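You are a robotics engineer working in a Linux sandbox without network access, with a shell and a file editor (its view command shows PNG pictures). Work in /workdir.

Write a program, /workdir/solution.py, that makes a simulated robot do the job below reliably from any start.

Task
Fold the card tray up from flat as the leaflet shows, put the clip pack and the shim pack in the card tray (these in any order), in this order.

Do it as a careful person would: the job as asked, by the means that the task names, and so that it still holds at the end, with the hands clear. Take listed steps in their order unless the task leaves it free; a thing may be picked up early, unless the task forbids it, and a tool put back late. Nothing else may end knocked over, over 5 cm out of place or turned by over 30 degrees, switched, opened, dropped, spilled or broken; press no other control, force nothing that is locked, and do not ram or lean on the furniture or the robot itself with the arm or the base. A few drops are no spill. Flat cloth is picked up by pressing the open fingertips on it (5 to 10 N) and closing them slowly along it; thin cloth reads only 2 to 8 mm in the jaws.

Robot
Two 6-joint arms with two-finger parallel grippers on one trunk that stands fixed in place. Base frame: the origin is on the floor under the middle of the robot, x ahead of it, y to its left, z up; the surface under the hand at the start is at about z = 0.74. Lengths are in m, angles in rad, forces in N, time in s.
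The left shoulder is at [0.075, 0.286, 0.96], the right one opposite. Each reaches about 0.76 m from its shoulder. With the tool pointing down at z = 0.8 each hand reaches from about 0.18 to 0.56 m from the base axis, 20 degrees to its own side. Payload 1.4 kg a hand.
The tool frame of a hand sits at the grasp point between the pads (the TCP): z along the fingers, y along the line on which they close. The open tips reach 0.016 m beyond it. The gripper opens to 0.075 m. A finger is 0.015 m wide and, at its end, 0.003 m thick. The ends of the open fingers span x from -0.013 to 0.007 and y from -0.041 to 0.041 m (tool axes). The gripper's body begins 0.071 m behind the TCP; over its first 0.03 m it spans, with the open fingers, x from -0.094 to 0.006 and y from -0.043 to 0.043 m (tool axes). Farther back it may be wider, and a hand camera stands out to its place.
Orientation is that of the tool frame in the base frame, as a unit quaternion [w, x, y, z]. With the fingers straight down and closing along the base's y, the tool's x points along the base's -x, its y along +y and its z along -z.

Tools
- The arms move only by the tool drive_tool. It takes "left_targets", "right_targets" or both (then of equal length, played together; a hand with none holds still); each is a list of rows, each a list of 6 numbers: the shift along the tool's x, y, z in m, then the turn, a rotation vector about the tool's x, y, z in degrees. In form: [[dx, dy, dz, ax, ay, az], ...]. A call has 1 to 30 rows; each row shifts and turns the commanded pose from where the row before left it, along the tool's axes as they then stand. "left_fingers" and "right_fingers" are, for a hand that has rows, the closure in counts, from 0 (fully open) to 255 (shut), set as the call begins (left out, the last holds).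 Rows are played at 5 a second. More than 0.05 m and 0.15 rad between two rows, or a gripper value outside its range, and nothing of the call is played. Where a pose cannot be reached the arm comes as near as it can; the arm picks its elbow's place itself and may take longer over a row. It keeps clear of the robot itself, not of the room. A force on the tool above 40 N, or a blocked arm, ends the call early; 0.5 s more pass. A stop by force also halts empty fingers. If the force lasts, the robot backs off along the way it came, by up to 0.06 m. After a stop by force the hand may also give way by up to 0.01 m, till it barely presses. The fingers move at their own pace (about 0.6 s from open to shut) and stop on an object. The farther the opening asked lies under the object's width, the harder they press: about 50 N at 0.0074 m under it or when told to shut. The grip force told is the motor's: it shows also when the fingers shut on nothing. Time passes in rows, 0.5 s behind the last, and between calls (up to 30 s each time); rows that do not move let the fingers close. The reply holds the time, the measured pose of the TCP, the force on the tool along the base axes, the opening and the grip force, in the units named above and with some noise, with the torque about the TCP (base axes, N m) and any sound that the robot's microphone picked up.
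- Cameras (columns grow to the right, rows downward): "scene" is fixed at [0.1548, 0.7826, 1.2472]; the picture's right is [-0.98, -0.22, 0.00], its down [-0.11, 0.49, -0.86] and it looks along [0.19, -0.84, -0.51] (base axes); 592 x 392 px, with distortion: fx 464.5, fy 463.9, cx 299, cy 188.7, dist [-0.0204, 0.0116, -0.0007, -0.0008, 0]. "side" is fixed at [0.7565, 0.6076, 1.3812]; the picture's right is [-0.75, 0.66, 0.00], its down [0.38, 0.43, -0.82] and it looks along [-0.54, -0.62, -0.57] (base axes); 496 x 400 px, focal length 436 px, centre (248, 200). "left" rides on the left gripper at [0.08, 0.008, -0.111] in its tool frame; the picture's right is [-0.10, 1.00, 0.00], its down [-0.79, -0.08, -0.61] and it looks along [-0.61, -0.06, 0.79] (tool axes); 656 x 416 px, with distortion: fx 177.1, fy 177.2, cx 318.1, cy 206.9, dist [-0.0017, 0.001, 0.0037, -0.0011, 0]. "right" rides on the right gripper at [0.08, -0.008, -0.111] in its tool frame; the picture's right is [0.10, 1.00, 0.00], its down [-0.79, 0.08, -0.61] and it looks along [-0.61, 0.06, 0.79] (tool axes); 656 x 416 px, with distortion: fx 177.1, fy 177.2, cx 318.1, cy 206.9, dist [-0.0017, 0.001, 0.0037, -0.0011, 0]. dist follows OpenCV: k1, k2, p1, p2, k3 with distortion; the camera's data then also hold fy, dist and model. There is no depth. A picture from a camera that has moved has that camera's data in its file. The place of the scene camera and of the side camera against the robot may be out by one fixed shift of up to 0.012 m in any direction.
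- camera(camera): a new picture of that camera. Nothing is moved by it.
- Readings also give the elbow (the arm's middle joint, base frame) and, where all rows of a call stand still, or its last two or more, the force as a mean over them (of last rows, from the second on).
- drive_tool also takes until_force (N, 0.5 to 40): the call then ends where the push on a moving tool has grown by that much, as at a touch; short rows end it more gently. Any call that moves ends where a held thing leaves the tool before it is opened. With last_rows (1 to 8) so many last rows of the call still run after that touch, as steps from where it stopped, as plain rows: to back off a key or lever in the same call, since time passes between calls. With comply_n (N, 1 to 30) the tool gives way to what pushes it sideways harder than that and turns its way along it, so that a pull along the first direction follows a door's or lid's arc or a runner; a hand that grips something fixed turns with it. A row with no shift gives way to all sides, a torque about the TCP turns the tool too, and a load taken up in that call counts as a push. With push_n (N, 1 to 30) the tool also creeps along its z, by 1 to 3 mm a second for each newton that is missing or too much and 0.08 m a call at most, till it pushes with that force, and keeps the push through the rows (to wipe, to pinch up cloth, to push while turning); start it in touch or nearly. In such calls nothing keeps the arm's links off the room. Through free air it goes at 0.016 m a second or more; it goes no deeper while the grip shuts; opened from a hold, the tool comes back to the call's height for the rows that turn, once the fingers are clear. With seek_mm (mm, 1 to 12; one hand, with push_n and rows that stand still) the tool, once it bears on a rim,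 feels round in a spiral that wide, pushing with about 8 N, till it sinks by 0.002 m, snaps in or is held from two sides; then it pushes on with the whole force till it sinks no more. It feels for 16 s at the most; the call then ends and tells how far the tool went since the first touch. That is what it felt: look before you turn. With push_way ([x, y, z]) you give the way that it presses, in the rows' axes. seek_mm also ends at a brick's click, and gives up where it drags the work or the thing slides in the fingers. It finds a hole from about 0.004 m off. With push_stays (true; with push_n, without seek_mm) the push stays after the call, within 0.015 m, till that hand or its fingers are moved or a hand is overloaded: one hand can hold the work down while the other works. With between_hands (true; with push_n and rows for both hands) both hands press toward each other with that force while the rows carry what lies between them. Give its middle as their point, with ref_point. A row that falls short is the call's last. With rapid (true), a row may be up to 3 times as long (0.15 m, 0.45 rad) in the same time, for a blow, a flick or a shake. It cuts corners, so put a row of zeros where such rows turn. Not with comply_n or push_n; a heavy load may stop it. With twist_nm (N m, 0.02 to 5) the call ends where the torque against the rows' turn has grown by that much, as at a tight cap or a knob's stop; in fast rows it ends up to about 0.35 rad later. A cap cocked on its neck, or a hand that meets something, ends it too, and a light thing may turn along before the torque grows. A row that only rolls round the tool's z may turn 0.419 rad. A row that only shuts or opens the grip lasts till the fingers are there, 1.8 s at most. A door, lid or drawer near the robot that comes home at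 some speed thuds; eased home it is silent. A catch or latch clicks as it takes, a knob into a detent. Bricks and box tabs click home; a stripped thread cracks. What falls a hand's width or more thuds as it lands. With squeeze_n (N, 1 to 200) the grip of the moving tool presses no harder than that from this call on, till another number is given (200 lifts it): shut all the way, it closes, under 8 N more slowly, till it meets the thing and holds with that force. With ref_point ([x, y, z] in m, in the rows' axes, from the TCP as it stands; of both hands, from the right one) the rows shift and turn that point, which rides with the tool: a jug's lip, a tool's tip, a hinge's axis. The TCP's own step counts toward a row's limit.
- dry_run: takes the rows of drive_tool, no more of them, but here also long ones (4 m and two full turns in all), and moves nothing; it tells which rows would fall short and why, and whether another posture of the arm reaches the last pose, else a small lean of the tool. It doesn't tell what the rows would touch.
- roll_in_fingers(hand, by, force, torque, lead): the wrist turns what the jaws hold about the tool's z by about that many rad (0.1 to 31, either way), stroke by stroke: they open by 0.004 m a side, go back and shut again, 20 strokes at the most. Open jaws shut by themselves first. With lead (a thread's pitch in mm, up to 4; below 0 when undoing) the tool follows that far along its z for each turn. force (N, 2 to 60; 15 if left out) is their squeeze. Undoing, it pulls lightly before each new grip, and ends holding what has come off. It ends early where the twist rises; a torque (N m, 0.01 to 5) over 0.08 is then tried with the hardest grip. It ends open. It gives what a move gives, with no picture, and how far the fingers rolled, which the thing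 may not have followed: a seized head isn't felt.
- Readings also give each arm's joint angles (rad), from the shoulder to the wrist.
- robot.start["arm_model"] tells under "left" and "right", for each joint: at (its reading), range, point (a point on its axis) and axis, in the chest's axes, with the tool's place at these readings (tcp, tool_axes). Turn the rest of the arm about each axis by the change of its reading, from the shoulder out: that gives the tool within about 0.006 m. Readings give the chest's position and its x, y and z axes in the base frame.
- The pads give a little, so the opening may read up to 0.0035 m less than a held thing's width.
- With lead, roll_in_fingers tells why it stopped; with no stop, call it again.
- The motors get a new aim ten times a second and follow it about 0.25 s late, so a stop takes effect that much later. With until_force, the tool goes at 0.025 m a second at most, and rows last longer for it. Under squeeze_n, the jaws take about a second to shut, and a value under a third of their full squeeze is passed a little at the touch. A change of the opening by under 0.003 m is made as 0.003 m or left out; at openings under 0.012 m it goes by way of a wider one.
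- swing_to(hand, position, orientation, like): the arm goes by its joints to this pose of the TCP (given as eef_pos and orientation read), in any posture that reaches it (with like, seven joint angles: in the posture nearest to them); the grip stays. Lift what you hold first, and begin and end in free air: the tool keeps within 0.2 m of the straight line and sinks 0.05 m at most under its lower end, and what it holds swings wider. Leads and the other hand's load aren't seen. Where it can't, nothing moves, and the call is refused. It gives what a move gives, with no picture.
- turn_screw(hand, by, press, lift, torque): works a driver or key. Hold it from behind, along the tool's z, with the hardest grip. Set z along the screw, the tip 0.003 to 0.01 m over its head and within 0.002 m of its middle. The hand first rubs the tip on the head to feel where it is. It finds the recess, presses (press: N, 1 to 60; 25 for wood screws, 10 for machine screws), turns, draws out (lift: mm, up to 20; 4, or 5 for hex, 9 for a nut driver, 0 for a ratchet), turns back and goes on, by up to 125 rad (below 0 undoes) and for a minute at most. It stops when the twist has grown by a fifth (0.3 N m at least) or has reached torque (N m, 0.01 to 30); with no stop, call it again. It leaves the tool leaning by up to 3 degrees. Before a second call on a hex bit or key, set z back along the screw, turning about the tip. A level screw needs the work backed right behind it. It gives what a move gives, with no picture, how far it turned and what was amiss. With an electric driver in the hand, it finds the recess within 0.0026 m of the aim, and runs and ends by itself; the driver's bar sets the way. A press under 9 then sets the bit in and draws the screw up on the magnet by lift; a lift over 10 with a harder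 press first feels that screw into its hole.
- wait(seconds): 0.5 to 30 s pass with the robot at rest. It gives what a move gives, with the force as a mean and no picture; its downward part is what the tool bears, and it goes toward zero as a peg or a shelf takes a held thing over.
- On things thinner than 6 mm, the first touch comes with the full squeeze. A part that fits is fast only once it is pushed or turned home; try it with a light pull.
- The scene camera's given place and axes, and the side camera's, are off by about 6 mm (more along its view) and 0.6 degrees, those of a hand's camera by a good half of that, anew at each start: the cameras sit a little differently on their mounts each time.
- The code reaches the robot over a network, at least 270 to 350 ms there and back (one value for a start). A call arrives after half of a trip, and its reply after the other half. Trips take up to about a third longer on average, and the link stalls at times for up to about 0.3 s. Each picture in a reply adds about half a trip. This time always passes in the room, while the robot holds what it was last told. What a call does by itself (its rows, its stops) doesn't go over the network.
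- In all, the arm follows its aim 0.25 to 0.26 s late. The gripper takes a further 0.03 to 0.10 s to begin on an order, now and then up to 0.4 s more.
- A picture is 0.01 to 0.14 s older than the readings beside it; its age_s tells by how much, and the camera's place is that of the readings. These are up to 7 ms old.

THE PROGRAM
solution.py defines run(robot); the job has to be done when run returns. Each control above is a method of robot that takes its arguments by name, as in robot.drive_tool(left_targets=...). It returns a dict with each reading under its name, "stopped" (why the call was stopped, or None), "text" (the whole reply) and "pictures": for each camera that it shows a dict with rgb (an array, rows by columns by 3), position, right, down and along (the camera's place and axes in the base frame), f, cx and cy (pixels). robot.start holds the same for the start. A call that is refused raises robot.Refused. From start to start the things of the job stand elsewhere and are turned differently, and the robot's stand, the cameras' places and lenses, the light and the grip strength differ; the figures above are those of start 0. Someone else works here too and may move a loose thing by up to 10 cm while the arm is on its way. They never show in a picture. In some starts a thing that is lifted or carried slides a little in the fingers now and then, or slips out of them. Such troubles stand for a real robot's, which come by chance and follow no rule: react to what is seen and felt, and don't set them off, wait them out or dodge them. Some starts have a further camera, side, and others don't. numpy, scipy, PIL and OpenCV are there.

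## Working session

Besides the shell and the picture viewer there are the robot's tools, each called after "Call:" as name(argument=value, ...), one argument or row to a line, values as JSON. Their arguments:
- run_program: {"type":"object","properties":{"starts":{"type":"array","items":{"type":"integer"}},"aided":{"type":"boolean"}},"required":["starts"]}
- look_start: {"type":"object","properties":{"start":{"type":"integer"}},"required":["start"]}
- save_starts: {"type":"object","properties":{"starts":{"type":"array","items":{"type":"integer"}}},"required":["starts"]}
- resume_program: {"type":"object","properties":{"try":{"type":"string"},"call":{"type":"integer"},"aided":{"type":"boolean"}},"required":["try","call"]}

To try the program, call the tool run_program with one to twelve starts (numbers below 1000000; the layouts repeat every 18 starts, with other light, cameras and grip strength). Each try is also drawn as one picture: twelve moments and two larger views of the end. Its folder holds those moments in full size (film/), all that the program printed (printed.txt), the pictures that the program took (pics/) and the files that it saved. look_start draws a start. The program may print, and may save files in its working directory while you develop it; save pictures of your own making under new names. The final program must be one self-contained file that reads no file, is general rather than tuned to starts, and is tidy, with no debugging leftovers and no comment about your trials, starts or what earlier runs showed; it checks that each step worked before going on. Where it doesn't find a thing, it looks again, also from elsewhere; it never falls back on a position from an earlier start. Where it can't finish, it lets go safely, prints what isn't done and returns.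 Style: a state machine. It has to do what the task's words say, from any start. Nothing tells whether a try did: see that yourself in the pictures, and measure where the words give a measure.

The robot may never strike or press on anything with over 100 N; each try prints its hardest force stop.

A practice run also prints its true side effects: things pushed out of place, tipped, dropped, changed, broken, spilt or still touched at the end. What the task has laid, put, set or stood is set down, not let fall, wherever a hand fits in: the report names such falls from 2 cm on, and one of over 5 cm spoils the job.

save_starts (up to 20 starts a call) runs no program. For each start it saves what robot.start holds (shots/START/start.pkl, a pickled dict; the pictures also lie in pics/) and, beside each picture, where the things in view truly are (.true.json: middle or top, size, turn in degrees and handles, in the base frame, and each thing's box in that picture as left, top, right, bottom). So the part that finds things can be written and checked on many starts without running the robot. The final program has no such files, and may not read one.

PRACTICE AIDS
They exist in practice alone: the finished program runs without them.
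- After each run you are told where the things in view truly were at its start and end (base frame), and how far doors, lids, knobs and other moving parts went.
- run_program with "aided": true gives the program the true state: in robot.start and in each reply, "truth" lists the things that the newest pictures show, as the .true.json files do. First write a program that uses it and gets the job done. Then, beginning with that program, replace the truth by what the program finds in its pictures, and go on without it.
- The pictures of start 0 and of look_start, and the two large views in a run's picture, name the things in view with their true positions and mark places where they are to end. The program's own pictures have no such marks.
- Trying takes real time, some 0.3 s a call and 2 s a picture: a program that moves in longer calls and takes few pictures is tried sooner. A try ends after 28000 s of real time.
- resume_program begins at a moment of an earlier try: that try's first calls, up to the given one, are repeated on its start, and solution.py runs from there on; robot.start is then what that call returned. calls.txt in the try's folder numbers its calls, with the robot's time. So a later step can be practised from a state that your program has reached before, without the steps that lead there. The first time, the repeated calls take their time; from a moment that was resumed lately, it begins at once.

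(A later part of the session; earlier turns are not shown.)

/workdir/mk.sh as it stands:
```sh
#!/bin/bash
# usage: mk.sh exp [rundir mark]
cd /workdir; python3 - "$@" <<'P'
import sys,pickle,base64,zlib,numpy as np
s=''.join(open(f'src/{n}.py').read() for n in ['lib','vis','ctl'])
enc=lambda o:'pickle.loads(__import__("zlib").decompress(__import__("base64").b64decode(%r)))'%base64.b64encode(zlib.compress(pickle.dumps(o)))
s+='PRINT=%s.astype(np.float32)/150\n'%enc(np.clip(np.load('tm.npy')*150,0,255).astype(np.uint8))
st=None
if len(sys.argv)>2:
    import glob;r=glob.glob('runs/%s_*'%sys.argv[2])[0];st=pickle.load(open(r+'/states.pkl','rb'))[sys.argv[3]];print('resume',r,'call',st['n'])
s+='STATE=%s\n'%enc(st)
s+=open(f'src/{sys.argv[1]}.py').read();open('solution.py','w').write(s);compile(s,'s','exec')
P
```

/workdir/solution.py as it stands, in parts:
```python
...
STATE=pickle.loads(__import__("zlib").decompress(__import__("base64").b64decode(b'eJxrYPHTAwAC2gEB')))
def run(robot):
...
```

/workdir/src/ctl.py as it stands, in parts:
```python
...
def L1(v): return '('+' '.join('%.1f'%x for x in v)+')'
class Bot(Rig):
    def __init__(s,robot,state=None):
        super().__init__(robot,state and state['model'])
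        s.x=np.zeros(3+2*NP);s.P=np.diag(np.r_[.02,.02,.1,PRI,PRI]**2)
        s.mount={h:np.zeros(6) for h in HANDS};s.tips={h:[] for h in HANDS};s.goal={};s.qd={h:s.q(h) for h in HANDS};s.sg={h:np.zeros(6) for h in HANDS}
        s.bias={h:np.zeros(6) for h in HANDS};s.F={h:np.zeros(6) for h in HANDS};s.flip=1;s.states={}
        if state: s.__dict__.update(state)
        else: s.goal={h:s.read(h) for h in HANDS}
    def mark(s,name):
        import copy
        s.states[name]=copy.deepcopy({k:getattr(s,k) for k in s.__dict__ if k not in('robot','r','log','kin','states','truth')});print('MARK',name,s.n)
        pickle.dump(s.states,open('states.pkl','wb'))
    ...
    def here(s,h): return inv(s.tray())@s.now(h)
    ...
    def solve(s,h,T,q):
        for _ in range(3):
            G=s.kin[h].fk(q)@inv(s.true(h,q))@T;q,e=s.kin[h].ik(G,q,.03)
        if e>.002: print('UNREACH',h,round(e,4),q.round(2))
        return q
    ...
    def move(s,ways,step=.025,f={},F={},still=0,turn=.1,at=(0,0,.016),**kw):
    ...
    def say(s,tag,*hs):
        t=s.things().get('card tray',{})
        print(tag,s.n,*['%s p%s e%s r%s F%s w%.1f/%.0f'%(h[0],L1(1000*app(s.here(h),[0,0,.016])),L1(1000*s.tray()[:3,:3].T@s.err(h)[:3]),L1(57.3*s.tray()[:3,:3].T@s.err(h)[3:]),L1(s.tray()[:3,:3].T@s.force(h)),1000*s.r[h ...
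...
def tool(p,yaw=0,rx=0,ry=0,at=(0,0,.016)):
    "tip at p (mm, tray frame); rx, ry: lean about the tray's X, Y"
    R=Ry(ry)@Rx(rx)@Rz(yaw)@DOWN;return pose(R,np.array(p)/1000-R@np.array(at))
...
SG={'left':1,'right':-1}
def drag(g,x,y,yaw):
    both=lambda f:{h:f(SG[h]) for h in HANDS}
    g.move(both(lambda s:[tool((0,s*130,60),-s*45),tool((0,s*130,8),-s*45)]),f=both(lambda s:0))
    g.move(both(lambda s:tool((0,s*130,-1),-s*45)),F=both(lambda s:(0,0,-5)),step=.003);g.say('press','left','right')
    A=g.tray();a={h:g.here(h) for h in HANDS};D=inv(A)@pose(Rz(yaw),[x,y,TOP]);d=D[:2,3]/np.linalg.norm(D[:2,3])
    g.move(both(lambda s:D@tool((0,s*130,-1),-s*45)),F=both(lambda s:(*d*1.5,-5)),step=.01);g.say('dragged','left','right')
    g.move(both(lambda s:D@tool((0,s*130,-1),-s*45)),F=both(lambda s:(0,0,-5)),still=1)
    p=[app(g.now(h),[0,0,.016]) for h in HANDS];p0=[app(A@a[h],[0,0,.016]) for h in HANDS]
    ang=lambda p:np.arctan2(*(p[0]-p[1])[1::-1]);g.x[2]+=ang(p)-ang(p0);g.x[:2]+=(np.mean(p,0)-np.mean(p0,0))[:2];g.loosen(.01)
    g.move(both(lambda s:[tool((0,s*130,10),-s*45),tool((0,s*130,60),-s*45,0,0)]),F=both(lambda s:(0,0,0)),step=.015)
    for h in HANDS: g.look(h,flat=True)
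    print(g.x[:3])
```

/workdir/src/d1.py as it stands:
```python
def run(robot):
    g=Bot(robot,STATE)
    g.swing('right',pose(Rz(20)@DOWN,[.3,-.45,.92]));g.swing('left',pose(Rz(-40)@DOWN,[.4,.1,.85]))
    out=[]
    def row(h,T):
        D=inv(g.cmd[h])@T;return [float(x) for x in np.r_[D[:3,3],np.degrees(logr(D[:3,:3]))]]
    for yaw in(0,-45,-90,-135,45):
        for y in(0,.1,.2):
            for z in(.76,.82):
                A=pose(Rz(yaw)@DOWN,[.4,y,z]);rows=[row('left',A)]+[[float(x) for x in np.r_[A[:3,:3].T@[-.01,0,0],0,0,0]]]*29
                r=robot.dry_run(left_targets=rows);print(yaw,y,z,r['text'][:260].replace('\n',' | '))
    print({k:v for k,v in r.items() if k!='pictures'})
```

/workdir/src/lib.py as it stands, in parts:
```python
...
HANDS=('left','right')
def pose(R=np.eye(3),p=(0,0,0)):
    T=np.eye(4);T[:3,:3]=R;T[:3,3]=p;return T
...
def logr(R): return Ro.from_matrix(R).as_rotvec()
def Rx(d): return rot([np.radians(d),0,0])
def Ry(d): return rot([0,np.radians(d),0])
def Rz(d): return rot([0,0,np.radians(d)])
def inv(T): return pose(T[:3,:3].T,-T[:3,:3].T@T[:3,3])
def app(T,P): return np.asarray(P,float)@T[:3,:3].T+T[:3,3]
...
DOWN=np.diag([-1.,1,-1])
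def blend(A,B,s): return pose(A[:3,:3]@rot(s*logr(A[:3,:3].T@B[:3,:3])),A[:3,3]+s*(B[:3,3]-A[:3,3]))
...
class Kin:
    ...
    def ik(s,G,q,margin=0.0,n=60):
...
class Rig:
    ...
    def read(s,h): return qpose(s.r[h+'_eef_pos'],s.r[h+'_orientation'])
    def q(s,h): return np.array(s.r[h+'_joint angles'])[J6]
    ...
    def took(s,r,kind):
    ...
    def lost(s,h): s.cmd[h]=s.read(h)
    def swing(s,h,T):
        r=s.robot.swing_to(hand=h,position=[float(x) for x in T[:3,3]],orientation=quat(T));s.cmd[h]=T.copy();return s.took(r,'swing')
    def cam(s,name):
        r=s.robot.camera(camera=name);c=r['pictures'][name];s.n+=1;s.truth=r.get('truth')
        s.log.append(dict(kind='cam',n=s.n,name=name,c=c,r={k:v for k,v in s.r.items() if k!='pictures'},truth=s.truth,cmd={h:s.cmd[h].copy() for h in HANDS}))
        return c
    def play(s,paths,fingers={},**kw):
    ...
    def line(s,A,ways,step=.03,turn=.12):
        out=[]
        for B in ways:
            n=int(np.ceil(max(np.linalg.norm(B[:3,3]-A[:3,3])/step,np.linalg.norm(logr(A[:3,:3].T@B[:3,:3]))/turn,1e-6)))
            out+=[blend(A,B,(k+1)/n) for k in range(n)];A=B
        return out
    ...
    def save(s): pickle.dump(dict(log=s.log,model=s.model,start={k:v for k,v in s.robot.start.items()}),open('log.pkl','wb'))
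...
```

```bash
cd /workdir; python3 - <<'P'
s=open('src/ctl.py').read()
s=s.replace("if e>.002: print('UNREACH',h,round(e,4),q.round(2))","if e>.004: raise Abort('UNREACH %s %.4f %s'%(h,e,q.round(2)))")
s=s.replace("class Bot(Rig):","class Abort(Exception): pass\nclass Bot(Rig):\n    def lost(s,h): raise Abort('lost '+h)")
s+='''def run(robot):
    g=Bot(robot,STATE)
    try: job(g)
    except Abort as e: print('ABORT',e)
    finally: g.save()
'''
open('src/ctl.py','w').write(s)
P
cat > src/e3.py <<'P'
def job(g):
    drag(g,.40,0,0);g.mark('cal')
    at=(0,.0375,.016)
    g.move({'right':tool((0,-250,100),20),'left':[tool((-56,45,40),-90,0,-3,at),tool((-56,45,6),-90,0,-3,at)]},f={'left':0});g.say('over','left')
    g.move({'left':tool((-56,45,-1),-90,0,-3,at)},F={'left':(0,0,-20)},at=at,step=.002);g.say('down','left')
    g.mark('down')
    g.move({'left':tool((-56,45,-1),-90,0,-3,at)},f={'left':255},squeeze_n=12,still=3);g.say('pinch','left')
    for a in(5,12,20,28,35):
        g.move({'left':tool((-56,45,-1),-90,0,a,at)},F={'left':(0,0,-20)},at=at,turn=.03,f={'left':255},squeeze_n=12+a/10);g.say('lift%d'%a,'left')
    g.cam('right')
    g.move({'left':tool((-56,45,-1),-90,0,a,at)},f={'left':0},still=3);g.say('open','left')
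    g.move({'left':tool((-56,45,40),-90,0,a,at)},F={'left':(0,0,0)},step=.01);g.say('up','left')
P
./mk.sh e3 004 cal
```

```text
resume runs/004_start6 call 23
```

Call:
resume_program(
  try="runs/004_start6",
  call=23,
  aided=true,
)

```text
start 6: the program ran to its end; ended at 82 s after 14 calls; force stops 0; side effects: ct tray front is still touched; picture: runs/013_start6/film.png
truly, at the start (base frame, m): card tray middle [0.438, -0.08, 0.741], turned -90.0 degrees; clip pack middle [0.43, 0.351, 0.753], turned -19.0 degrees; card tray inside top [0.442, -0.08, 0.743], turned -90.0 degrees; shim pack middle [0.593, -0.368, 0.751], turned -32.0 degrees; card tray right front ear middle [0.34, -0.214, 0.741], turned to 0.0 degrees (shut 90.0, open 0.0); card tray front wall middle [0.34, -0.079, 0.741], turned to 0.0 degrees (shut 90.0, open 0.0); card tray right outer wall middle [0.437, -0.22, 0.741], turned to 0.0 degrees (shut 90.0, open 0.0); card tray right wall top middle [0.437, -0.255, 0.741], turned to 0.0 degrees (shut 90.0, open 0.0); card tray right inner wall middle [0.437, -0.289, 0.741], turned to 0.0 degrees (shut 90.0, open 0.0); card tray left front ear middle [0.342, 0.056, 0.741], turned to 0.0 degrees (shut 90.0, open 0.0); card tray right back ear middle [0.534, -0.215, 0.741], turned to 0.0 degrees (shut 90.0, open 0.0); card tray back wall middle [0.536, -0.08, 0.741], turned to 0.0 degrees (shut 90.0, open 0.0); card tray left outer wall middle [0.439, 0.06, 0.741], turned to 0.0 degrees (shut 90.0, open 0.0); card tray left wall top middle [0.439, 0.095, 0.741], turned to 0.0 degrees (shut 90.0, open 0.0); card tray left inner wall middle [0.439, 0.129, 0.741], turned to 0.0 degrees (shut 90.0, open 0.0); card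 tray left back ear middle [0.535, 0.054, 0.741], turned to 0.0 degrees (shut 90.0, open 0.0)
truly, at the end (base frame, m): card tray middle [0.401, -0.026, 0.742], turned -89.0 degrees; clip pack middle [0.43, 0.351, 0.753], turned -19.0 degrees; card tray inside top [0.405, -0.026, 0.743], turned -89.0 degrees; shim pack middle [0.593, -0.368, 0.751], turned -32.0 degrees; card tray front wall middle [0.303, -0.027, 0.746], turned to 7.9 degrees (shut 90.0, open 0.0); card tray left front ear middle [0.304, 0.108, 0.746], turned to 0.0 degrees (shut 90.0, open 0.0); card tray left outer wall middle [0.4, 0.114, 0.742], turned to 0.0 degrees (shut 90.0, open 0.0); card tray right inner wall middle [0.403, -0.235, 0.742], turned to -0.0 degrees (shut 90.0, open 0.0); card tray right wall top middle [0.403, -0.201, 0.742], turned to 0.1 degrees (shut 90.0, open 0.0); card tray left wall top middle [0.4, 0.149, 0.742], turned to -0.1 degrees (shut 90.0, open 0.0); card tray right outer wall middle [0.403, -0.166, 0.742], turned to 0.1 degrees (shut 90.0, open 0.0); card tray left inner wall middle [0.399, 0.183, 0.742], turned to 0.1 degrees (shut 90.0, open 0.0); card tray right front ear middle [0.306, -0.162, 0.746], turned to 0.0 degrees (shut 90.0, open 0.0); card tray right back ear middle [0.499, -0.16, 0.742], turned to 0.0 degrees (shut 90.0, open 0.0); card tray back wall middle [0.499, -0.025, 0.742], turned to 0.0 degrees (shut 90.0, open 0.0); card tray left back ear middle [0.497, 0.11, 0.742], turned to -0.0 degrees (shut 90.0, open 0.0)
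truly, parts that move: card tray right front ear turns from 90 (shut) to 0 (open) degrees: 0 at the start, 0 to 0 on the way, 0 at the end; card tray front wall turns from 90 (shut) to 0 (open) degrees: 0 at the start, 0 to 23.3 on the way, 7.9 at the end; card tray right outer wall turns from 90 (shut) to 0 (open) degrees: 0 at the start, 0 to 0.1 on the way, 0.1 at the end; card tray right wall top turns from 90 (shut) to 0 (open) degrees: 0 at the start, 0 to 0.1 on the way, 0.1 at the end; card tray right inner wall turns from 90 (shut) to 0 (open) degrees: 0 at the start, 0 to 0 on the way, -0 at the end; card tray left front ear turns from 90 (shut) to 0 (open) degrees: 0 at the start, 0 to 0 on the way, 0 at the end; card tray right back ear turns from 90 (shut) to 0 (open) degrees: 0 at the start, 0 to 0 on the way, 0 at the end; card tray back wall turns from 90 (shut) to 0 (open) degrees: 0 at the start, 0 to 0 on the way, 0 at the end
press 25 l p(0.9 132.8 -1.9) e(0.8 2.8 -0.9) r(-0.2 -0.1 0.3) F(2.1 0.4 8.1) w75.0/0 r p(-1.3 -129.8 -0.5) e(-1.4 0.3 0.5) r(-0.3 -0.2 0.0) F(-2.6 -0.3 7.1) w74.9/0 |  (438, -80, 741, -90, 0)
dragged 26 l p(-44.4 198.6 0.3) e(0.6 -6.0 1.3) r(-0.7 -0.5 -1.3) F(4.9 -5.2 5.6) w75.0/0 r p(-39.1 -54.4 -1.9) e(2.7 0.7 -0.9) r(0.1 -0.4 0.5) F(4.4 -1.1 2.8) w74.9/0 |  (407, -25, 742, -90, 0)
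look left 29 cc 0.95 tip moves [-1.9 12.2 -2.3] [-0.6  0.4  0.4]
look right 30 cc 0.96 tip moves [-4.1  9.  -0.1] [ 0.4  0.2 -1.3]
[ 0.4099 -0.0167  0.0232]
MARK cal 30
over 31 l p(-95.3 48.9 1.8) e(-1.7 3.8 -2.2) r(0.6 0.6 -0.0) F(0.9 0.9 1.6) w75.0/0 |  (407, -25, 742, -90, 0)
down 32 l p(-99.2 49.0 -7.1) e(-5.5 3.8 -4.2) r(0.5 1.1 -0.0) F(-1.1 0.6 23.1) w75.0/0 |  (407, -24, 742, -90, 0)
MARK down 32
pinch 33 l p(-98.7 49.4 -7.3) e(-4.9 4.1 -4.3) r(0.9 1.0 -0.0) F(-1.0 0.8 22.7) w63.5/9 |  (402, -25, 742, -89, 0)
lift5 34 l p(-99.3 47.3 -2.7) e(-5.9 1.9 -5.0) r(1.4 0.3 -0.8) F(-3.1 2.2 19.4) w63.4/8 | f=8 (402, -25, 741, -89, 0)
lift12 35 l p(-98.1 47.5 1.1) e(-5.5 2.0 -5.7) r(1.4 -0.2 -1.0) F(-3.7 1.5 18.9) w62.9/15 | f=15 (402, -25, 741, -89, 0)
lift20 36 l p(-96.4 47.3 5.6) e(-5.2 1.8 -6.3) r(1.4 0.1 -1.2) F(-5.1 3.1 18.4) w62.1/10 | f=23 (402, -25, 741, -89, 0)
lift28 37 l p(-91.3 46.7 6.2) e(-2.0 1.5 -10.5) r(0.4 0.8 -1.1) F(-2.3 3.4 17.5) w47.4/0 | f=8 (402, -26, 742, -89, 0)
ABORT UNREACH left 0.0077 [ 0.74  1.22  0.84  1.51  1.2  -0.98]
```

```bash
cd /workdir; sed -i 's/g.loosen(.01)/g.loosen(.1)/' src/ctl.py
cat > src/e3.py <<'P'
def pinch(g,h,side,Y,d,a0,a1,N=14,P=20,w=.0375):
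    s=SG[h];at=(0,-side*s*w,.016);T=lambda z,a:tool((side*(66.5-d),Y,z),-s*90,0,-side*a,at)
    g.move({h:[T(40,a0),T(6,a0)]},f={h:0})
    g.move({h:T(-1,a0)},F={h:(0,0,-P)},at=at,step=.002);g.say('down',h)
    g.move({h:T(-1,a0)},f={h:255},squeeze_n=N,still=3);g.say('pinch',h)
    w=g.r[h+'_grip_width']/2+.0015;p=app(g.here(h),(0,-side*s*w,.016))*1000;at=(0,-side*s*w,.016)
    T=lambda z,a:tool((side*(66.5-d+37.5-1000*w),Y,z),-s*90,0,-side*a,at)
    for a in np.linspace(a0,a1,4)[1:]:
        g.move({h:T(-1,a)},F={h:(0,0,-P)},at=at,turn=.04,f={h:255},squeeze_n=N+a/100);g.say('lift%d'%a,h)
    g.move({h:T(-1,a0)},F={h:(0,0,-P)},at=at,turn=.1,f={h:0});g.say('back',h)
    g.move({h:T(40,a0)},F={h:(0,0,0)},step=.015);g.say('up',h)
def job(g):
    drag(g,.40,0,0);g.mark('cal')
    g.move({'right':tool((0,-250,100),20)})
    pinch(g,'left',-1,45,9,-3,20);g.cam('left');g.mark('p1')
    pinch(g,'left',-1,45,9,-3,26);g.cam('left');g.mark('p2')
P
./mk.sh e3 004 cal
```

```text
resume runs/004_start6 call 23
```

Call:
resume_program(
  try="runs/004_start6",
  call=23,
  aided=true,
)

```text
start 6: the program ran to its end; ended at 105 s after 26 calls; force stops 0; side effects: none; picture: runs/014_start6/film.png
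truly, at the start (base frame, m): card tray middle [0.438, -0.08, 0.741], turned -90.0 degrees; clip pack middle [0.43, 0.351, 0.753], turned -19.0 degrees; card tray inside top [0.442, -0.08, 0.743], turned -90.0 degrees; shim pack middle [0.593, -0.368, 0.751], turned -32.0 degrees; card tray right front ear middle [0.34, -0.214, 0.741], turned to 0.0 degrees (shut 90.0, open 0.0); card tray front wall middle [0.34, -0.079, 0.741], turned to 0.0 degrees (shut 90.0, open 0.0); card tray right outer wall middle [0.437, -0.22, 0.741], turned to 0.0 degrees (shut 90.0, open 0.0); card tray right wall top middle [0.437, -0.255, 0.741], turned to 0.0 degrees (shut 90.0, open 0.0); card tray right inner wall middle [0.437, -0.289, 0.741], turned to 0.0 degrees (shut 90.0, open 0.0); card tray left front ear middle [0.342, 0.056, 0.741], turned to 0.0 degrees (shut 90.0, open 0.0); card tray right back ear middle [0.534, -0.215, 0.741], turned to 0.0 degrees (shut 90.0, open 0.0); card tray back wall middle [0.536, -0.08, 0.741], turned to 0.0 degrees (shut 90.0, open 0.0); card tray left outer wall middle [0.439, 0.06, 0.741], turned to 0.0 degrees (shut 90.0, open 0.0); card tray left wall top middle [0.439, 0.095, 0.741], turned to 0.0 degrees (shut 90.0, open 0.0); card tray left inner wall middle [0.439, 0.129, 0.741], turned to 0.0 degrees (shut 90.0, open 0.0); card tray left back ear middle [0.535, 0.054, 0.741], turned to 0.0 degrees (shut 90.0, open 0.0)
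truly, at the end (base frame, m): card tray middle [0.402, -0.026, 0.741], turned -89.0 degrees; clip pack middle [0.43, 0.351, 0.753], turned -19.0 degrees; card tray inside top [0.406, -0.026, 0.743], turned -89.0 degrees; shim pack middle [0.593, -0.368, 0.751], turned -32.0 degrees; card tray front wall middle [0.304, -0.027, 0.747], turned to 10.6 degrees (shut 90.0, open 0.0); card tray left front ear middle [0.304, 0.108, 0.747], turned to 0.0 degrees (shut 90.0, open 0.0); card tray right inner wall middle [0.404, -0.235, 0.742], turned to -0.0 degrees (shut 90.0, open 0.0); card tray right wall top middle [0.403, -0.201, 0.742], turned to 0.1 degrees (shut 90.0, open 0.0); card tray left outer wall middle [0.4, 0.114, 0.742], turned to 0.5 degrees (shut 90.0, open 0.0); card tray right outer wall middle [0.403, -0.166, 0.742], turned to 0.5 degrees (shut 90.0, open 0.0); card tray left wall top middle [0.4, 0.149, 0.742], turned to -0.1 degrees (shut 90.0, open 0.0); card tray right front ear middle [0.307, -0.162, 0.747], turned to 0.0 degrees (shut 90.0, open 0.0); card tray right back ear middle [0.5, -0.16, 0.742], turned to 0.0 degrees (shut 90.0, open 0.0); card tray left inner wall middle [0.4, 0.183, 0.742], turned to 0.1 degrees (shut 90.0, open 0.0); card tray back wall middle [0.5, -0.025, 0.742], turned to 0.0 degrees (shut 90.0, open 0.0); card tray left back ear middle [0.497, 0.11, 0.742], turned to 0.1 degrees (shut 90.0, open 0.0)
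truly, parts that move: card tray right front ear turns from 90 (shut) to 0 (open) degrees: 0 at the start, 0 to 0 on the way, 0 at the end; card tray front wall turns from 90 (shut) to 0 (open) degrees: 0 at the start, 0 to 34.1 on the way, 10.6 at the end; card tray right outer wall turns from 90 (shut) to 0 (open) degrees: 0 at the start, 0 to 1.2 on the way, 0.5 at the end; card tray right wall top turns from 90 (shut) to 0 (open) degrees: 0 at the start, 0 to 0.1 on the way, 0.1 at the end; card tray right inner wall turns from 90 (shut) to 0 (open) degrees: 0 at the start, 0 to 0 on the way, -0 at the end; card tray left front ear turns from 90 (shut) to 0 (open) degrees: 0 at the start, 0 to 0 on the way, 0 at the end; card tray right back ear turns from 90 (shut) to 0 (open) degrees: 0 at the start, 0 to 0 on the way, 0 at the end; card tray back wall turns from 90 (shut) to 0 (open) degrees: 0 at the start, 0 to 0.1 on the way, 0 at the end
press 25 l p(0.2 133.3 -2.1) e(0.2 3.4 -1.1) r(-0.4 0.1 0.4) F(-2.7 3.4 7.0) w75.0/0 r p(-1.0 -129.5 -0.4) e(-1.0 0.6 0.6) r(-0.3 -0.1 -0.1) F(-0.9 0.4 7.0) w74.9/0 |  (438, -80, 741, -90, 0)
dragged 26 l p(-43.7 197.9 0.2) e(1.3 -6.7 1.2) r(-0.6 -0.5 -1.3) F(4.2 -5.0 5.8) w74.9/0 r p(-38.7 -55.9 -1.4) e(3.1 -0.7 -0.4) r(0.1 -0.5 0.8) F(5.7 -1.3 4.4) w74.9/0 |  (407, -26, 741, -90, 0)
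look left 29 cc 0.95 tip moves [-1.1 12.2 -2.1] [-0.6  0.2  0.4]
look right 30 cc 0.96 tip moves [-4.1  8.6 -0.3] [ 0.3  0.2 -1.3]
[ 0.4099 -0.018   0.0191]
MARK cal 30
down 33 l p(-100.1 51.2 -6.9) e(-4.8 6.1 -4.0) r(0.6 1.1 0.2) F(-0.3 0.9 22.8) w75.0/0 |  (406, -26, 742, -90, 0)
pinch 34 l p(-101.0 51.1 -7.2) e(-5.8 5.7 -4.2) r(1.1 1.0 -0.0) F(-1.3 1.4 22.9) w62.7/16 |  (400, -26, 742, -89, 0)
lift4 35 l p(-101.1 49.6 -2.7) e(-6.1 4.0 -4.4) r(1.9 0.4 -0.8) F(-3.5 1.5 18.9) w62.4/14 | f=8 (400, -26, 742, -89, 0)
lift12 36 l p(-99.9 49.3 1.4) e(-5.8 3.7 -4.6) r(1.8 -0.2 -1.0) F(-4.2 1.5 20.1) w62.2/12 | f=15 (400, -26, 741, -89, 0)
lift20 37 l p(-98.2 49.3 5.5) e(-5.1 3.6 -4.8) r(1.9 0.4 -1.4) F(-4.6 2.2 19.4) w61.8/11 | f=24 (400, -26, 741, -89, 0)
back 38 l p(-107.1 50.6 -4.8) e(-11.3 5.6 -2.0) r(0.1 3.2 0.0) F(1.2 -1.4 18.8) w74.7/0 | f=6 (400, -26, 742, -89, 0)
up 39 l p(-92.1 43.7 40.9) e(2.8 -1.2 2.6) r(-0.7 -0.2 0.5) F(0.2 -1.3 0.0) w74.9/0 | f=6 (400, -26, 741, -89, 0)
MARK p1 40
down 42 l p(-100.6 48.3 -7.1) e(-5.4 3.1 -4.1) r(0.5 1.1 0.4) F(-0.2 -0.3 23.2) w74.9/0 | f=6 (400, -26, 742, -89, 0)
pinch 43 l p(-99.8 48.0 -7.5) e(-4.7 2.8 -4.5) r(0.6 0.6 0.4) F(-0.3 0.2 23.0) w69.3/12 | f=6 (399, -26, 742, -89, 0)
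lift6 44 l p(-99.3 47.0 -1.1) e(-4.6 1.6 -4.3) r(1.5 -0.1 -0.6) F(-2.5 1.0 19.2) w67.5/11 | f=16 (399, -26, 741, -89, 0)
lift16 45 l p(-97.6 47.0 4.0) e(-4.0 1.6 -5.2) r(1.3 -0.1 -0.8) F(-4.4 1.5 19.4) w65.8/11 | f=27 (399, -26, 741, -89, 0)
lift26 46 l p(-97.0 46.5 8.3) e(-5.5 1.2 -6.6) r(0.9 0.5 -1.0) F(-4.2 2.5 19.8) w58.2/11 | f=34 (402, -26, 741, -89, 0)
back 47 l p(-108.8 48.4 -4.4) e(-12.8 3.6 -1.5) r(-0.7 3.6 0.4) F(0.6 -1.1 17.7) w74.9/0 | LO=2 RO=1 f=11 (401, -26, 751, -89, 8)
up 48 l p(-94.2 42.4 39.1) e(0.7 -2.4 1.0) r(-0.6 -0.0 0.2) F(-0.3 0.7 -0.8) w75.0/0 | LO=0 RO=0 f=11 (402, -26, 741, -89, 0)
MARK p2 49
```

```bash
cd /workdir; cat > src/e4.py <<'P'
def job(g):
    g.move({'right':[tool((0,-75,50),30,20),tool((0,-75,6),30,20)]},f={'right':255},squeeze_n=200)
    g.move({'right':tool((0,-75,-1),30,20)},F={'right':(0,0,-22)},step=.002);g.say('hold','right')
    at=(0,.0375,.016)
    def T(th,e=10,push=0):
        c,s=np.cos(np.radians(th)),np.sin(np.radians(th));r=61.5
        if th<=80: x,z=-66.5-r*c-1.5*s,max(-3,-1.5+r*s-e)
        else: r=50;x,z=-66.5-r*c-1.5*s,-1.5+r*s
        return tool((x+push,65,z),-90,-15,0,at)
    g.move({'left':[T(30,0,-15),T(6,10,-6)]},f={'left':0});g.say('l','left')
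    g.move({'left':T(6,10,0)},F={'left':(3,0,0)},at=at,step=.003);g.say('l','left');g.mark('touch')
    for a in(15,25,35,45):
        g.move({'left':T(a)},F={'left':(4,0,2)},at=at,step=.004);g.say('a%d'%a,'left')
    g.move({'left':T(45,10,-25)},F={'left':(0,0,0)},at=at,step=.008);g.say('rel','left')
    for a in(45,60,75,90):
        g.move({'left':T(a)},F={'left':(3,0,0)},at=at,step=.005);g.say('a%d'%a,'left')
    g.move({'left':T(90,10,-35)},F={'left':(0,0,0)},at=at,step=.008);g.say('rel','left')
    for a in(90,105,120):
        g.move({'left':T(a)},F={'left':(3,0,0)},at=at,step=.005);g.say('a%d'%a,'left')
    g.move({'left':T(90,10,-15)},F={'left':(0,0,0)},at=at,step=.008);g.say('rel','left')
    g.took(g.robot.wait(seconds=15),'wait');g.say('wait','left');g.cam('left');g.cam('right');g.mark('w1')
P
./mk.sh e4 014 p1
```

```text
resume runs/014_start6 call 40
```

Call:
resume_program(
  try="runs/014_start6",
  call=40,
  aided=true,
)

```text
start 6: the program ran to its end; ended at 91 s after 3 calls; force stops 0; side effects: ct tray is still touched; picture: runs/015_start6/film.png
truly, at the start (base frame, m): card tray middle [0.438, -0.08, 0.741], turned -90.0 degrees; clip pack middle [0.43, 0.351, 0.753], turned -19.0 degrees; card tray inside top [0.442, -0.08, 0.743], turned -90.0 degrees; shim pack middle [0.593, -0.368, 0.751], turned -32.0 degrees; card tray right front ear middle [0.34, -0.214, 0.741], turned to 0.0 degrees (shut 90.0, open 0.0); card tray front wall middle [0.34, -0.079, 0.741], turned to 0.0 degrees (shut 90.0, open 0.0); card tray right outer wall middle [0.437, -0.22, 0.741], turned to 0.0 degrees (shut 90.0, open 0.0); card tray right wall top middle [0.437, -0.255, 0.741], turned to 0.0 degrees (shut 90.0, open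 0.0); card tray right inner wall middle [0.437, -0.289, 0.741], turned to 0.0 degrees (shut 90.0, open 0.0); card tray left front ear middle [0.342, 0.056, 0.741], turned to 0.0 degrees (shut 90.0, open 0.0); card tray right back ear middle [0.534, -0.215, 0.741], turned to 0.0 degrees (shut 90.0, open 0.0); card tray back wall middle [0.536, -0.08, 0.741], turned to 0.0 degrees (shut 90.0, open 0.0); card tray left outer wall middle [0.439, 0.06, 0.741], turned to 0.0 degrees (shut 90.0, open 0.0); card tray left wall top middle [0.439, 0.095, 0.741], turned to 0.0 degrees (shut 90.0, open 0.0); card tray left inner wall middle [0.439, 0.129, 0.741], turned to 0.0 degrees (shut 90.0, open 0.0); card tray left back ear middle [0.535, 0.054, 0.741], turned to 0.0 degrees (shut 90.0, open 0.0)
truly, at the end (base frame, m): card tray middle [0.4, -0.026, 0.741], turned -89.0 degrees; clip pack middle [0.43, 0.351, 0.753], turned -19.0 degrees; card tray inside top [0.404, -0.026, 0.743], turned -89.0 degrees; shim pack middle [0.593, -0.368, 0.751], turned -32.0 degrees; card tray right outer wall middle [0.402, -0.166, 0.742], turned to 0.1 degrees (shut 90.0, open 0.0); card tray right wall top middle [0.402, -0.201, 0.742], turned to 0.1 degrees (shut 90.0, open 0.0); card tray left front ear middle [0.303, 0.108, 0.745], turned to 0.0 degrees (shut 90.0, open 0.0); card tray right front ear middle [0.305, -0.161, 0.745], turned to 0.0 degrees (shut 90.0, open 0.0); card tray right back ear middle [0.499, -0.16, 0.742], turned to 0.0 degrees (shut 90.0, open 0.0); card tray front wall middle [0.302, -0.027, 0.745], turned to 6.0 degrees (shut 90.0, open 0.0); card tray right inner wall middle [0.402, -0.235, 0.742], turned to -0.0 degrees (shut 90.0, open 0.0); card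 tray back wall middle [0.499, -0.025, 0.742], turned to 0.0 degrees (shut 90.0, open 0.0); card tray left outer wall middle [0.399, 0.114, 0.742], turned to 0.0 degrees (shut 90.0, open 0.0); card tray left wall top middle [0.399, 0.149, 0.742], turned to -0.1 degrees (shut 90.0, open 0.0); card tray left inner wall middle [0.398, 0.184, 0.742], turned to 0.1 degrees (shut 90.0, open 0.0); card tray left back ear middle [0.496, 0.11, 0.742], turned to 0.0 degrees (shut 90.0, open 0.0)
truly, parts that move: card tray right front ear turns from 90 (shut) to 0 (open) degrees: 0 at the start, 0 to 0 on the way, 0 at the end; card tray front wall turns from 90 (shut) to 0 (open) degrees: 0 at the start, 0 to 23.5 on the way, 6 at the end; card tray right outer wall turns from 90 (shut) to 0 (open) degrees: 0 at the start, 0 to 0.1 on the way, 0.1 at the end; card tray right wall top turns from 90 (shut) to 0 (open) degrees: 0 at the start, 0 to 0.1 on the way, 0.1 at the end; card tray right inner wall turns from 90 (shut) to 0 (open) degrees: 0 at the start, 0 to 0 on the way, -0 at the end; card tray left front ear turns from 90 (shut) to 0 (open) degrees: 0 at the start, 0 to 0 on the way, 0 at the end; card tray right back ear turns from 90 (shut) to 0 (open) degrees: 0 at the start, 0 to 0 on the way, 0 at the end; card tray back wall turns from 90 (shut) to 0 (open) degrees: 0 at the start, 0 to 0 on the way, 0 at the end
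hold 42 r p(-2.1 -79.0 -0.7) e(-2.1 -3.8 0.4) r(-0.6 0.0 -0.1) F(-1.3 -2.2 26.8) w0.0/45 | f=6 (400, -26, 741, -89, 0)
  ! 43 left hand out of reach, approached as far as the arm can: row 5 (row 5: the arm would meet the robot's body; short by 0.022 m and 0.035 rad)
ABORT lost left
```

```bash
cd /workdir; sed -i 's/at=(0,.0375,.016)/at=(0,-.0375,.016)/' src/e4.py; ./mk.sh e4 014 p1
```

```text
resume runs/014_start6 call 40
```

Call:
resume_program(
  try="runs/014_start6",
  call=40,
  aided=true,
)

```text
start 6: the program ran to its end; ended at 133 s after 21 calls; force stops 0; side effects: ct tray is still touched; picture: runs/016_start6/film.png
truly, at the start (base frame, m): card tray middle [0.438, -0.08, 0.741], turned -90.0 degrees; clip pack middle [0.43, 0.351, 0.753], turned -19.0 degrees; card tray inside top [0.442, -0.08, 0.743], turned -90.0 degrees; shim pack middle [0.593, -0.368, 0.751], turned -32.0 degrees; card tray right front ear middle [0.34, -0.214, 0.741], turned to 0.0 degrees (shut 90.0, open 0.0); card tray front wall middle [0.34, -0.079, 0.741], turned to 0.0 degrees (shut 90.0, open 0.0); card tray right outer wall middle [0.437, -0.22, 0.741], turned to 0.0 degrees (shut 90.0, open 0.0); card tray right wall top middle [0.437, -0.255, 0.741], turned to 0.0 degrees (shut 90.0, open 0.0); card tray right inner wall middle [0.437, -0.289, 0.741], turned to 0.0 degrees (shut 90.0, open 0.0); card tray left front ear middle [0.342, 0.056, 0.741], turned to 0.0 degrees (shut 90.0, open 0.0); card tray right back ear middle [0.534, -0.215, 0.741], turned to 0.0 degrees (shut 90.0, open 0.0); card tray back wall middle [0.536, -0.08, 0.741], turned to 0.0 degrees (shut 90.0, open 0.0); card tray left outer wall middle [0.439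, 0.06, 0.741], turned to 0.0 degrees (shut 90.0, open 0.0); card tray left wall top middle [0.439, 0.095, 0.741], turned to 0.0 degrees (shut 90.0, open 0.0); card tray left inner wall middle [0.439, 0.129, 0.741], turned to 0.0 degrees (shut 90.0, open 0.0); card tray left back ear middle [0.535, 0.054, 0.741], turned to 0.0 degrees (shut 90.0, open 0.0)
truly, at the end (base frame, m): card tray middle [0.402, -0.025, 0.741], turned -90.0 degrees; clip pack middle [0.43, 0.351, 0.753], turned -19.0 degrees; card tray inside top [0.406, -0.025, 0.743], turned -90.0 degrees; shim pack middle [0.593, -0.368, 0.751], turned -32.0 degrees; card tray right outer wall middle [0.402, -0.165, 0.742], turned to 0.1 degrees (shut 90.0, open 0.0); card tray right wall top middle [0.401, -0.2, 0.742], turned to 0.1 degrees (shut 90.0, open 0.0); card tray left front ear middle [0.306, 0.11, 0.745], turned to 0.0 degrees (shut 90.0, open 0.0); card tray left outer wall middle [0.403, 0.115, 0.742], turned to 0.0 degrees (shut 90.0, open 0.0); card tray right front ear middle [0.305, -0.16, 0.745], turned to 0.0 degrees (shut 90.0, open 0.0); card tray front wall middle [0.304, -0.025, 0.746], turned to 7.3 degrees (shut 90.0, open 0.0); card tray right back ear middle [0.498, -0.161, 0.742], turned to 0.0 degrees (shut 90.0, open 0.0); card tray left wall top middle [0.403, 0.149, 0.742], turned to -0.1 degrees (shut 90.0, open 0.0); card tray right inner wall middle [0.401, -0.235, 0.742], turned to -0.0 degrees (shut 90.0, open 0.0); card tray back wall middle [0.5, -0.026, 0.742], turned to 0.0 degrees (shut 90.0, open 0.0); card tray left inner wall middle [0.403, 0.184, 0.742], turned to 0.1 degrees (shut 90.0, open 0.0); card tray left back ear middle [0.499, 0.109, 0.742],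 turned to 0.0 degrees (shut 90.0, open 0.0)
truly, parts that move: card tray right front ear turns from 90 (shut) to 0 (open) degrees: 0 at the start, 0 to 0 on the way, 0 at the end; card tray front wall turns from 90 (shut) to 0 (open) degrees: 0 at the start, 0 to 14.2 on the way, 7.3 at the end; card tray right outer wall turns from 90 (shut) to 0 (open) degrees: 0 at the start, 0 to 0.1 on the way, 0.1 at the end; card tray right wall top turns from 90 (shut) to 0 (open) degrees: 0 at the start, 0 to 0.1 on the way, 0.1 at the end; card tray right inner wall turns from 90 (shut) to 0 (open) degrees: 0 at the start, 0 to 0 on the way, -0 at the end; card tray left front ear turns from 90 (shut) to 0 (open) degrees: 0 at the start, 0 to 0 on the way, 0 at the end; card tray right back ear turns from 90 (shut) to 0 (open) degrees: 0 at the start, 0 to 0 on the way, 0 at the end; card tray back wall turns from 90 (shut) to 0 (open) degrees: 0 at the start, 0 to 0 on the way, 0 at the end
hold 42 r p(-2.1 -79.0 -0.7) e(-2.1 -3.8 0.4) r(-0.6 0.0 -0.1) F(-1.3 -2.2 26.8) w0.0/45 | f=6 (400, -26, 741, -89, 0)
l 43 l p(-102.5 67.9 -1.8) e(-6.0 2.7 1.3) r(0.9 0.4 -0.8) F(-1.0 -0.7 5.7) w74.7/0 | f=6 (400, -26, 741, -89, 0)
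l 44 l p(-92.0 65.3 -1.4) e(-1.7 0.2 1.6) r(0.2 -0.4 -0.6) F(-6.5 4.1 2.5) w75.0/2 | f=6 (401, -26, 741, -89, 0)
MARK touch 44
a15 45 l p(-90.3 65.0 3.2) e(-1.5 -0.1 -1.2) r(0.4 -0.2 -0.8) F(-4.8 -0.4 -4.9) w75.0/1 | f=10 (401, -26, 741, -90, 0)
a25 46 l p(-87.0 65.3 12.1) e(-1.5 0.2 -2.3) r(0.5 0.1 -0.8) F(-4.8 0.6 -4.6) w75.0/1 | f=14 (402, -26, 741, -90, 0)
a35 47 l p(-57.5 53.3 33.2) e(21.5 -11.1 9.1) r(-2.5 -4.6 -0.6) F(-0.3 -1.6 -2.9) w74.9/0 | f=7 (402, -26, 741, -90, 0)
a45 48 l p(-48.3 52.1 41.6) e(23.9 -12.1 9.4) r(-2.7 -5.2 -0.5) F(-0.1 -0.4 -3.1) w74.9/0 | f=7 (402, -26, 741, -90, 0)
rel 49 l p(-91.8 67.9 30.0) e(6.5 2.9 -1.9) r(0.2 -0.8 0.8) F(2.9 -2.3 -1.9) w74.9/0 | f=7 (402, -26, 741, -90, 0)
a45 50 l p(-58.6 58.8 36.0) e(14.0 -6.0 3.9) r(-1.1 -3.4 -0.6) F(-4.0 2.4 -0.1) w74.9/0 | f=7 (402, -26, 741, -90, 0)
a60 51 l p(-43.8 56.9 46.9) e(16.3 -7.7 5.0) r(-1.4 -4.0 -0.6) F(-5.4 2.4 1.4) w74.9/0 | f=7 (402, -26, 741, -90, 0)
a75 52 l p(-27.3 57.9 53.7) e(17.9 -6.8 5.7) r(-1.3 -4.2 -0.4) F(-5.2 3.6 0.3) w74.9/0 | f=7 (402, -26, 741, -90, 0)
a90 53 l p(-11.5 58.5 53.9) e(17.8 -6.2 5.2) r(-1.0 -4.4 -0.8) F(-5.7 2.9 0.4) w74.9/0 | f=7 (402, -26, 741, -90, 0)
rel 54 l p(-60.9 71.3 45.5) e(4.5 6.0 -2.9) r(1.1 -0.4 0.7) F(4.5 -3.1 -1.6) w74.9/0 | f=7 (402, -25, 741, -90, 0)
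a90 55 l p(-12.3 58.0 53.3) e(17.2 -6.7 4.6) r(-1.2 -4.2 -0.7) F(-5.5 3.6 0.6) w74.9/0 | f=7 (402, -25, 741, -90, 0)
a105 56 l p(2.8 59.2 52.8) e(19.2 -5.5 5.9) r(-1.1 -4.4 -0.6) F(-5.5 2.0 0.6) w74.9/0 | f=7 (402, -25, 741, -90, 0)
a120 57 l p(14.3 59.9 47.6) e(18.4 -4.9 5.7) r(-0.8 -4.6 -0.6) F(-5.5 4.0 0.8) w74.9/0 | f=7 (402, -25, 741, -90, 0)
rel 58 l p(-41.3 69.4 46.1) e(4.1 4.2 -2.4) r(0.9 -0.4 0.6) F(3.8 -2.2 -0.8) w74.9/0 | f=7 (402, -25, 741, -90, 0)
wait 59 l p(-42.3 68.6 46.4) e(3.0 3.5 -2.1) r(0.7 -0.5 0.6) F(3.9 -2.6 -1.0) w74.9/0 | f=7 (402, -25, 741, -90, 0)
MARK w1 61
```

```bash
cd /workdir; cat > src/e5.py <<'P'
def pinch(g,h,side,Y,d,a0,a1,N=12,P=26,w=.0375,lean=0,hold=0,n=3):
    s=SG[h];at=(0,-side*s*w,.016);T=lambda z,a:tool((side*(66.5-d),Y,z),-s*90,-s*lean,-side*a,at)
    g.move({h:[T(50,a0),T(6,a0)]},f={h:0})
    g.move({h:T(-1,a0)},F={h:(0,0,-P)},at=at,step=.002);g.say('down',h)
    g.move({h:T(-1,a0)},f={h:255},squeeze_n=N,still=3);g.say('pinch',h)
    w=g.r[h+'_grip_width']/2+.0015;at=(0,-side*s*w,.016)
    T=lambda z,a:tool((side*(66.5-d+37.5-1000*w),Y,z),-s*90,-s*lean,-side*a,at)
    for a in np.linspace(a0,a1,n+1)[1:]:
        g.move({h:T(-1,a)},F={h:(0,0,-P)},at=at,turn=.04,f={h:255},squeeze_n=N+a/100);g.say('lift%d'%a,h)
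    if hold: g.took(g.robot.wait(seconds=hold),'wait');g.say('held',h)
    g.move({h:T(0,a)},F={h:(0,0,-3)},at=at,f={h:0},still=2);g.say('open',h)
    g.move({h:T(60,a*.5)},F={h:(0,0,0)},step=.015);g.say('up',h)
def job(g):
    g.move({'right':tool((0,-250,100),20)})
    pinch(g,'left',1,30,10,-3,20,hold=10);g.took(g.robot.wait(seconds=10),'wait');g.say('later','left');g.mark('p1')
    pinch(g,'left',1,30,13,-3,45,n=5);g.mark('p2')
P
./mk.sh e5 014 cal
```

```text
resume runs/014_start6 call 30
```

Call:
resume_program(
  try="runs/014_start6",
  call=30,
  aided=true,
)

```text
start 6: the program ran to its end; ended at 64 s after 1 calls; force stops 0; side effects: none; picture: runs/017_start6/film.png
truly, at the start (base frame, m): card tray middle [0.438, -0.08, 0.741], turned -90.0 degrees; clip pack middle [0.43, 0.351, 0.753], turned -19.0 degrees; card tray inside top [0.442, -0.08, 0.743], turned -90.0 degrees; shim pack middle [0.593, -0.368, 0.751], turned -32.0 degrees; card tray right front ear middle [0.34, -0.214, 0.741], turned to 0.0 degrees (shut 90.0, open 0.0); card tray front wall middle [0.34, -0.079, 0.741], turned to 0.0 degrees (shut 90.0, open 0.0); card tray right outer wall middle [0.437, -0.22, 0.741], turned to 0.0 degrees (shut 90.0, open 0.0); card tray right wall top middle [0.437, -0.255, 0.741], turned to 0.0 degrees (shut 90.0, open 0.0); card tray right inner wall middle [0.437, -0.289, 0.741], turned to 0.0 degrees (shut 90.0, open 0.0); card tray left front ear middle [0.342, 0.056, 0.741], turned to 0.0 degrees (shut 90.0, open 0.0); card tray right back ear middle [0.534, -0.215, 0.741], turned to 0.0 degrees (shut 90.0, open 0.0); card tray back wall middle [0.536, -0.08, 0.741], turned to 0.0 degrees (shut 90.0,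 open 0.0); card tray left outer wall middle [0.439, 0.06, 0.741], turned to 0.0 degrees (shut 90.0, open 0.0); card tray left wall top middle [0.439, 0.095, 0.741], turned to 0.0 degrees (shut 90.0, open 0.0); card tray left inner wall middle [0.439, 0.129, 0.741], turned to 0.0 degrees (shut 90.0, open 0.0); card tray left back ear middle [0.535, 0.054, 0.741], turned to 0.0 degrees (shut 90.0, open 0.0)
truly, at the end (base frame, m): card tray middle [0.406, -0.026, 0.742], turned -90.0 degrees; clip pack middle [0.43, 0.351, 0.753], turned -19.0 degrees; card tray inside top [0.41, -0.026, 0.743], turned -90.0 degrees; shim pack middle [0.593, -0.368, 0.751], turned -32.0 degrees; card tray left outer wall middle [0.406, 0.114, 0.742], turned to 0.0 degrees (shut 90.0, open 0.0); card tray left wall top middle [0.406, 0.149, 0.742], turned to -0.1 degrees (shut 90.0, open 0.0); card tray left inner wall middle [0.406, 0.184, 0.742], turned to 0.1 degrees (shut 90.0, open 0.0); card tray left front ear middle [0.309, 0.109, 0.742], turned to 0.0 degrees (shut 90.0, open 0.0); card tray right inner wall middle [0.407, -0.235, 0.742], turned to -0.0 degrees (shut 90.0, open 0.0); card tray left back ear middle [0.503, 0.11, 0.742], turned to 0.0 degrees (shut 90.0, open 0.0); card tray right wall top middle [0.407, -0.2, 0.742], turned to 0.1 degrees (shut 90.0, open 0.0); card tray right outer wall middle [0.407, -0.166, 0.742], turned to 0.0 degrees (shut 90.0, open 0.0); card tray front wall middle [0.308, -0.026, 0.742], turned to 0.0 degrees (shut 90.0, open 0.0); card tray right front ear middle [0.31, -0.161, 0.742], turned to 0.0 degrees (shut 90.0, open 0.0); card tray right back ear middle [0.504, -0.16, 0.742], turned to 0.0 degrees (shut 90.0, open 0.0);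 card tray back wall middle [0.505, -0.025, 0.742], turned to 0.0 degrees (shut 90.0, open 0.0)
truly, parts that move: card tray right front ear turns from 90 (shut) to 0 (open) degrees: 0 at the start, 0 to 0 on the way, 0 at the end; card tray front wall turns from 90 (shut) to 0 (open) degrees: 0 at the start, 0 to 0 on the way, 0 at the end; card tray right outer wall turns from 90 (shut) to 0 (open) degrees: 0 at the start, 0 to 0 on the way, 0 at the end; card tray right wall top turns from 90 (shut) to 0 (open) degrees: 0 at the start, 0 to 0.1 on the way, 0.1 at the end; card tray right inner wall turns from 90 (shut) to 0 (open) degrees: 0 at the start, 0 to 0 on the way, -0 at the end; card tray left front ear turns from 90 (shut) to 0 (open) degrees: 0 at the start, 0 to 0 on the way, 0 at the end; card tray right back ear turns from 90 (shut) to 0 (open) degrees: 0 at the start, 0 to 0 on the way, 0 at the end; card tray back wall turns from 90 (shut) to 0 (open) degrees: 0 at the start, 0 to 0 on the way, 0 at the end
ABORT UNREACH left 0.0098 [ 0.63  1.48  0.06  1.51  1.55 -0.81]
```

```bash
cd /workdir; cat > src/d2.py <<'P'
def job(g):
    import re
    rg=np.random.default_rng(1);out=[]
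    home={h:pose(Rz(-SG[h]*20)@DOWN,[.35,SG[h]*.3,.85]) for h in HANDS}
    for h in HANDS: g.swing(h,home[h])
    def row(A,T):
        D=inv(A)@T;return [float(x) for x in np.r_[D[:3,3],np.degrees(logr(D[:3,:3]))]]
    for f in(0,255):
        g.play({h:[home[h]]*4 for h in HANDS},{h:f for h in HANDS});k=0
        while k<220:
            body=k>=160;P={};ok=True
            for h in HANDS:
                s=SG[h];R=Ry(rg.uniform(-35,35))@Rx(-s*rg.uniform(-10,40))@Rz(-s*rg.uniform(-70,130))@DOWN
                if body and h=='right': A=B=home[h]
                elif body: A=pose(R,[.42,rg.uniform(-.05,.4),rg.uniform(.76,.86)]);B=pose(R,A[:3,3]-[.28,0,0])
                else: A=pose(R,[rg.uniform(.3,.5),s*.17,rg.uniform(.76,.84)]);B=pose(R,A[:3,3]-[0,s*.17,0])
                P[h]=[blend(A,B,t) for t in np.linspace(0,1,29)];q=g.q(h);Q=[]
                for T in g.line(home[h],[A],.05,.2): q,e=g.kin[h].ik(T,q,.01);ok&=e<1e-3
                if not ok: break
            if not ok: continue
            k+=1
            r=g.robot.dry_run(**{h+'_targets':[row(a,b) for a,b in zip([home[h]]+P[h],P[h])] for h in HANDS})
            out.append((f,P,r['text']))
    pickle.dump((out,g.model,{h:g.q(h) for h in HANDS}),open('dry.pkl','wb'))
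P
./mk.sh d2
```

```text
(no output)
```

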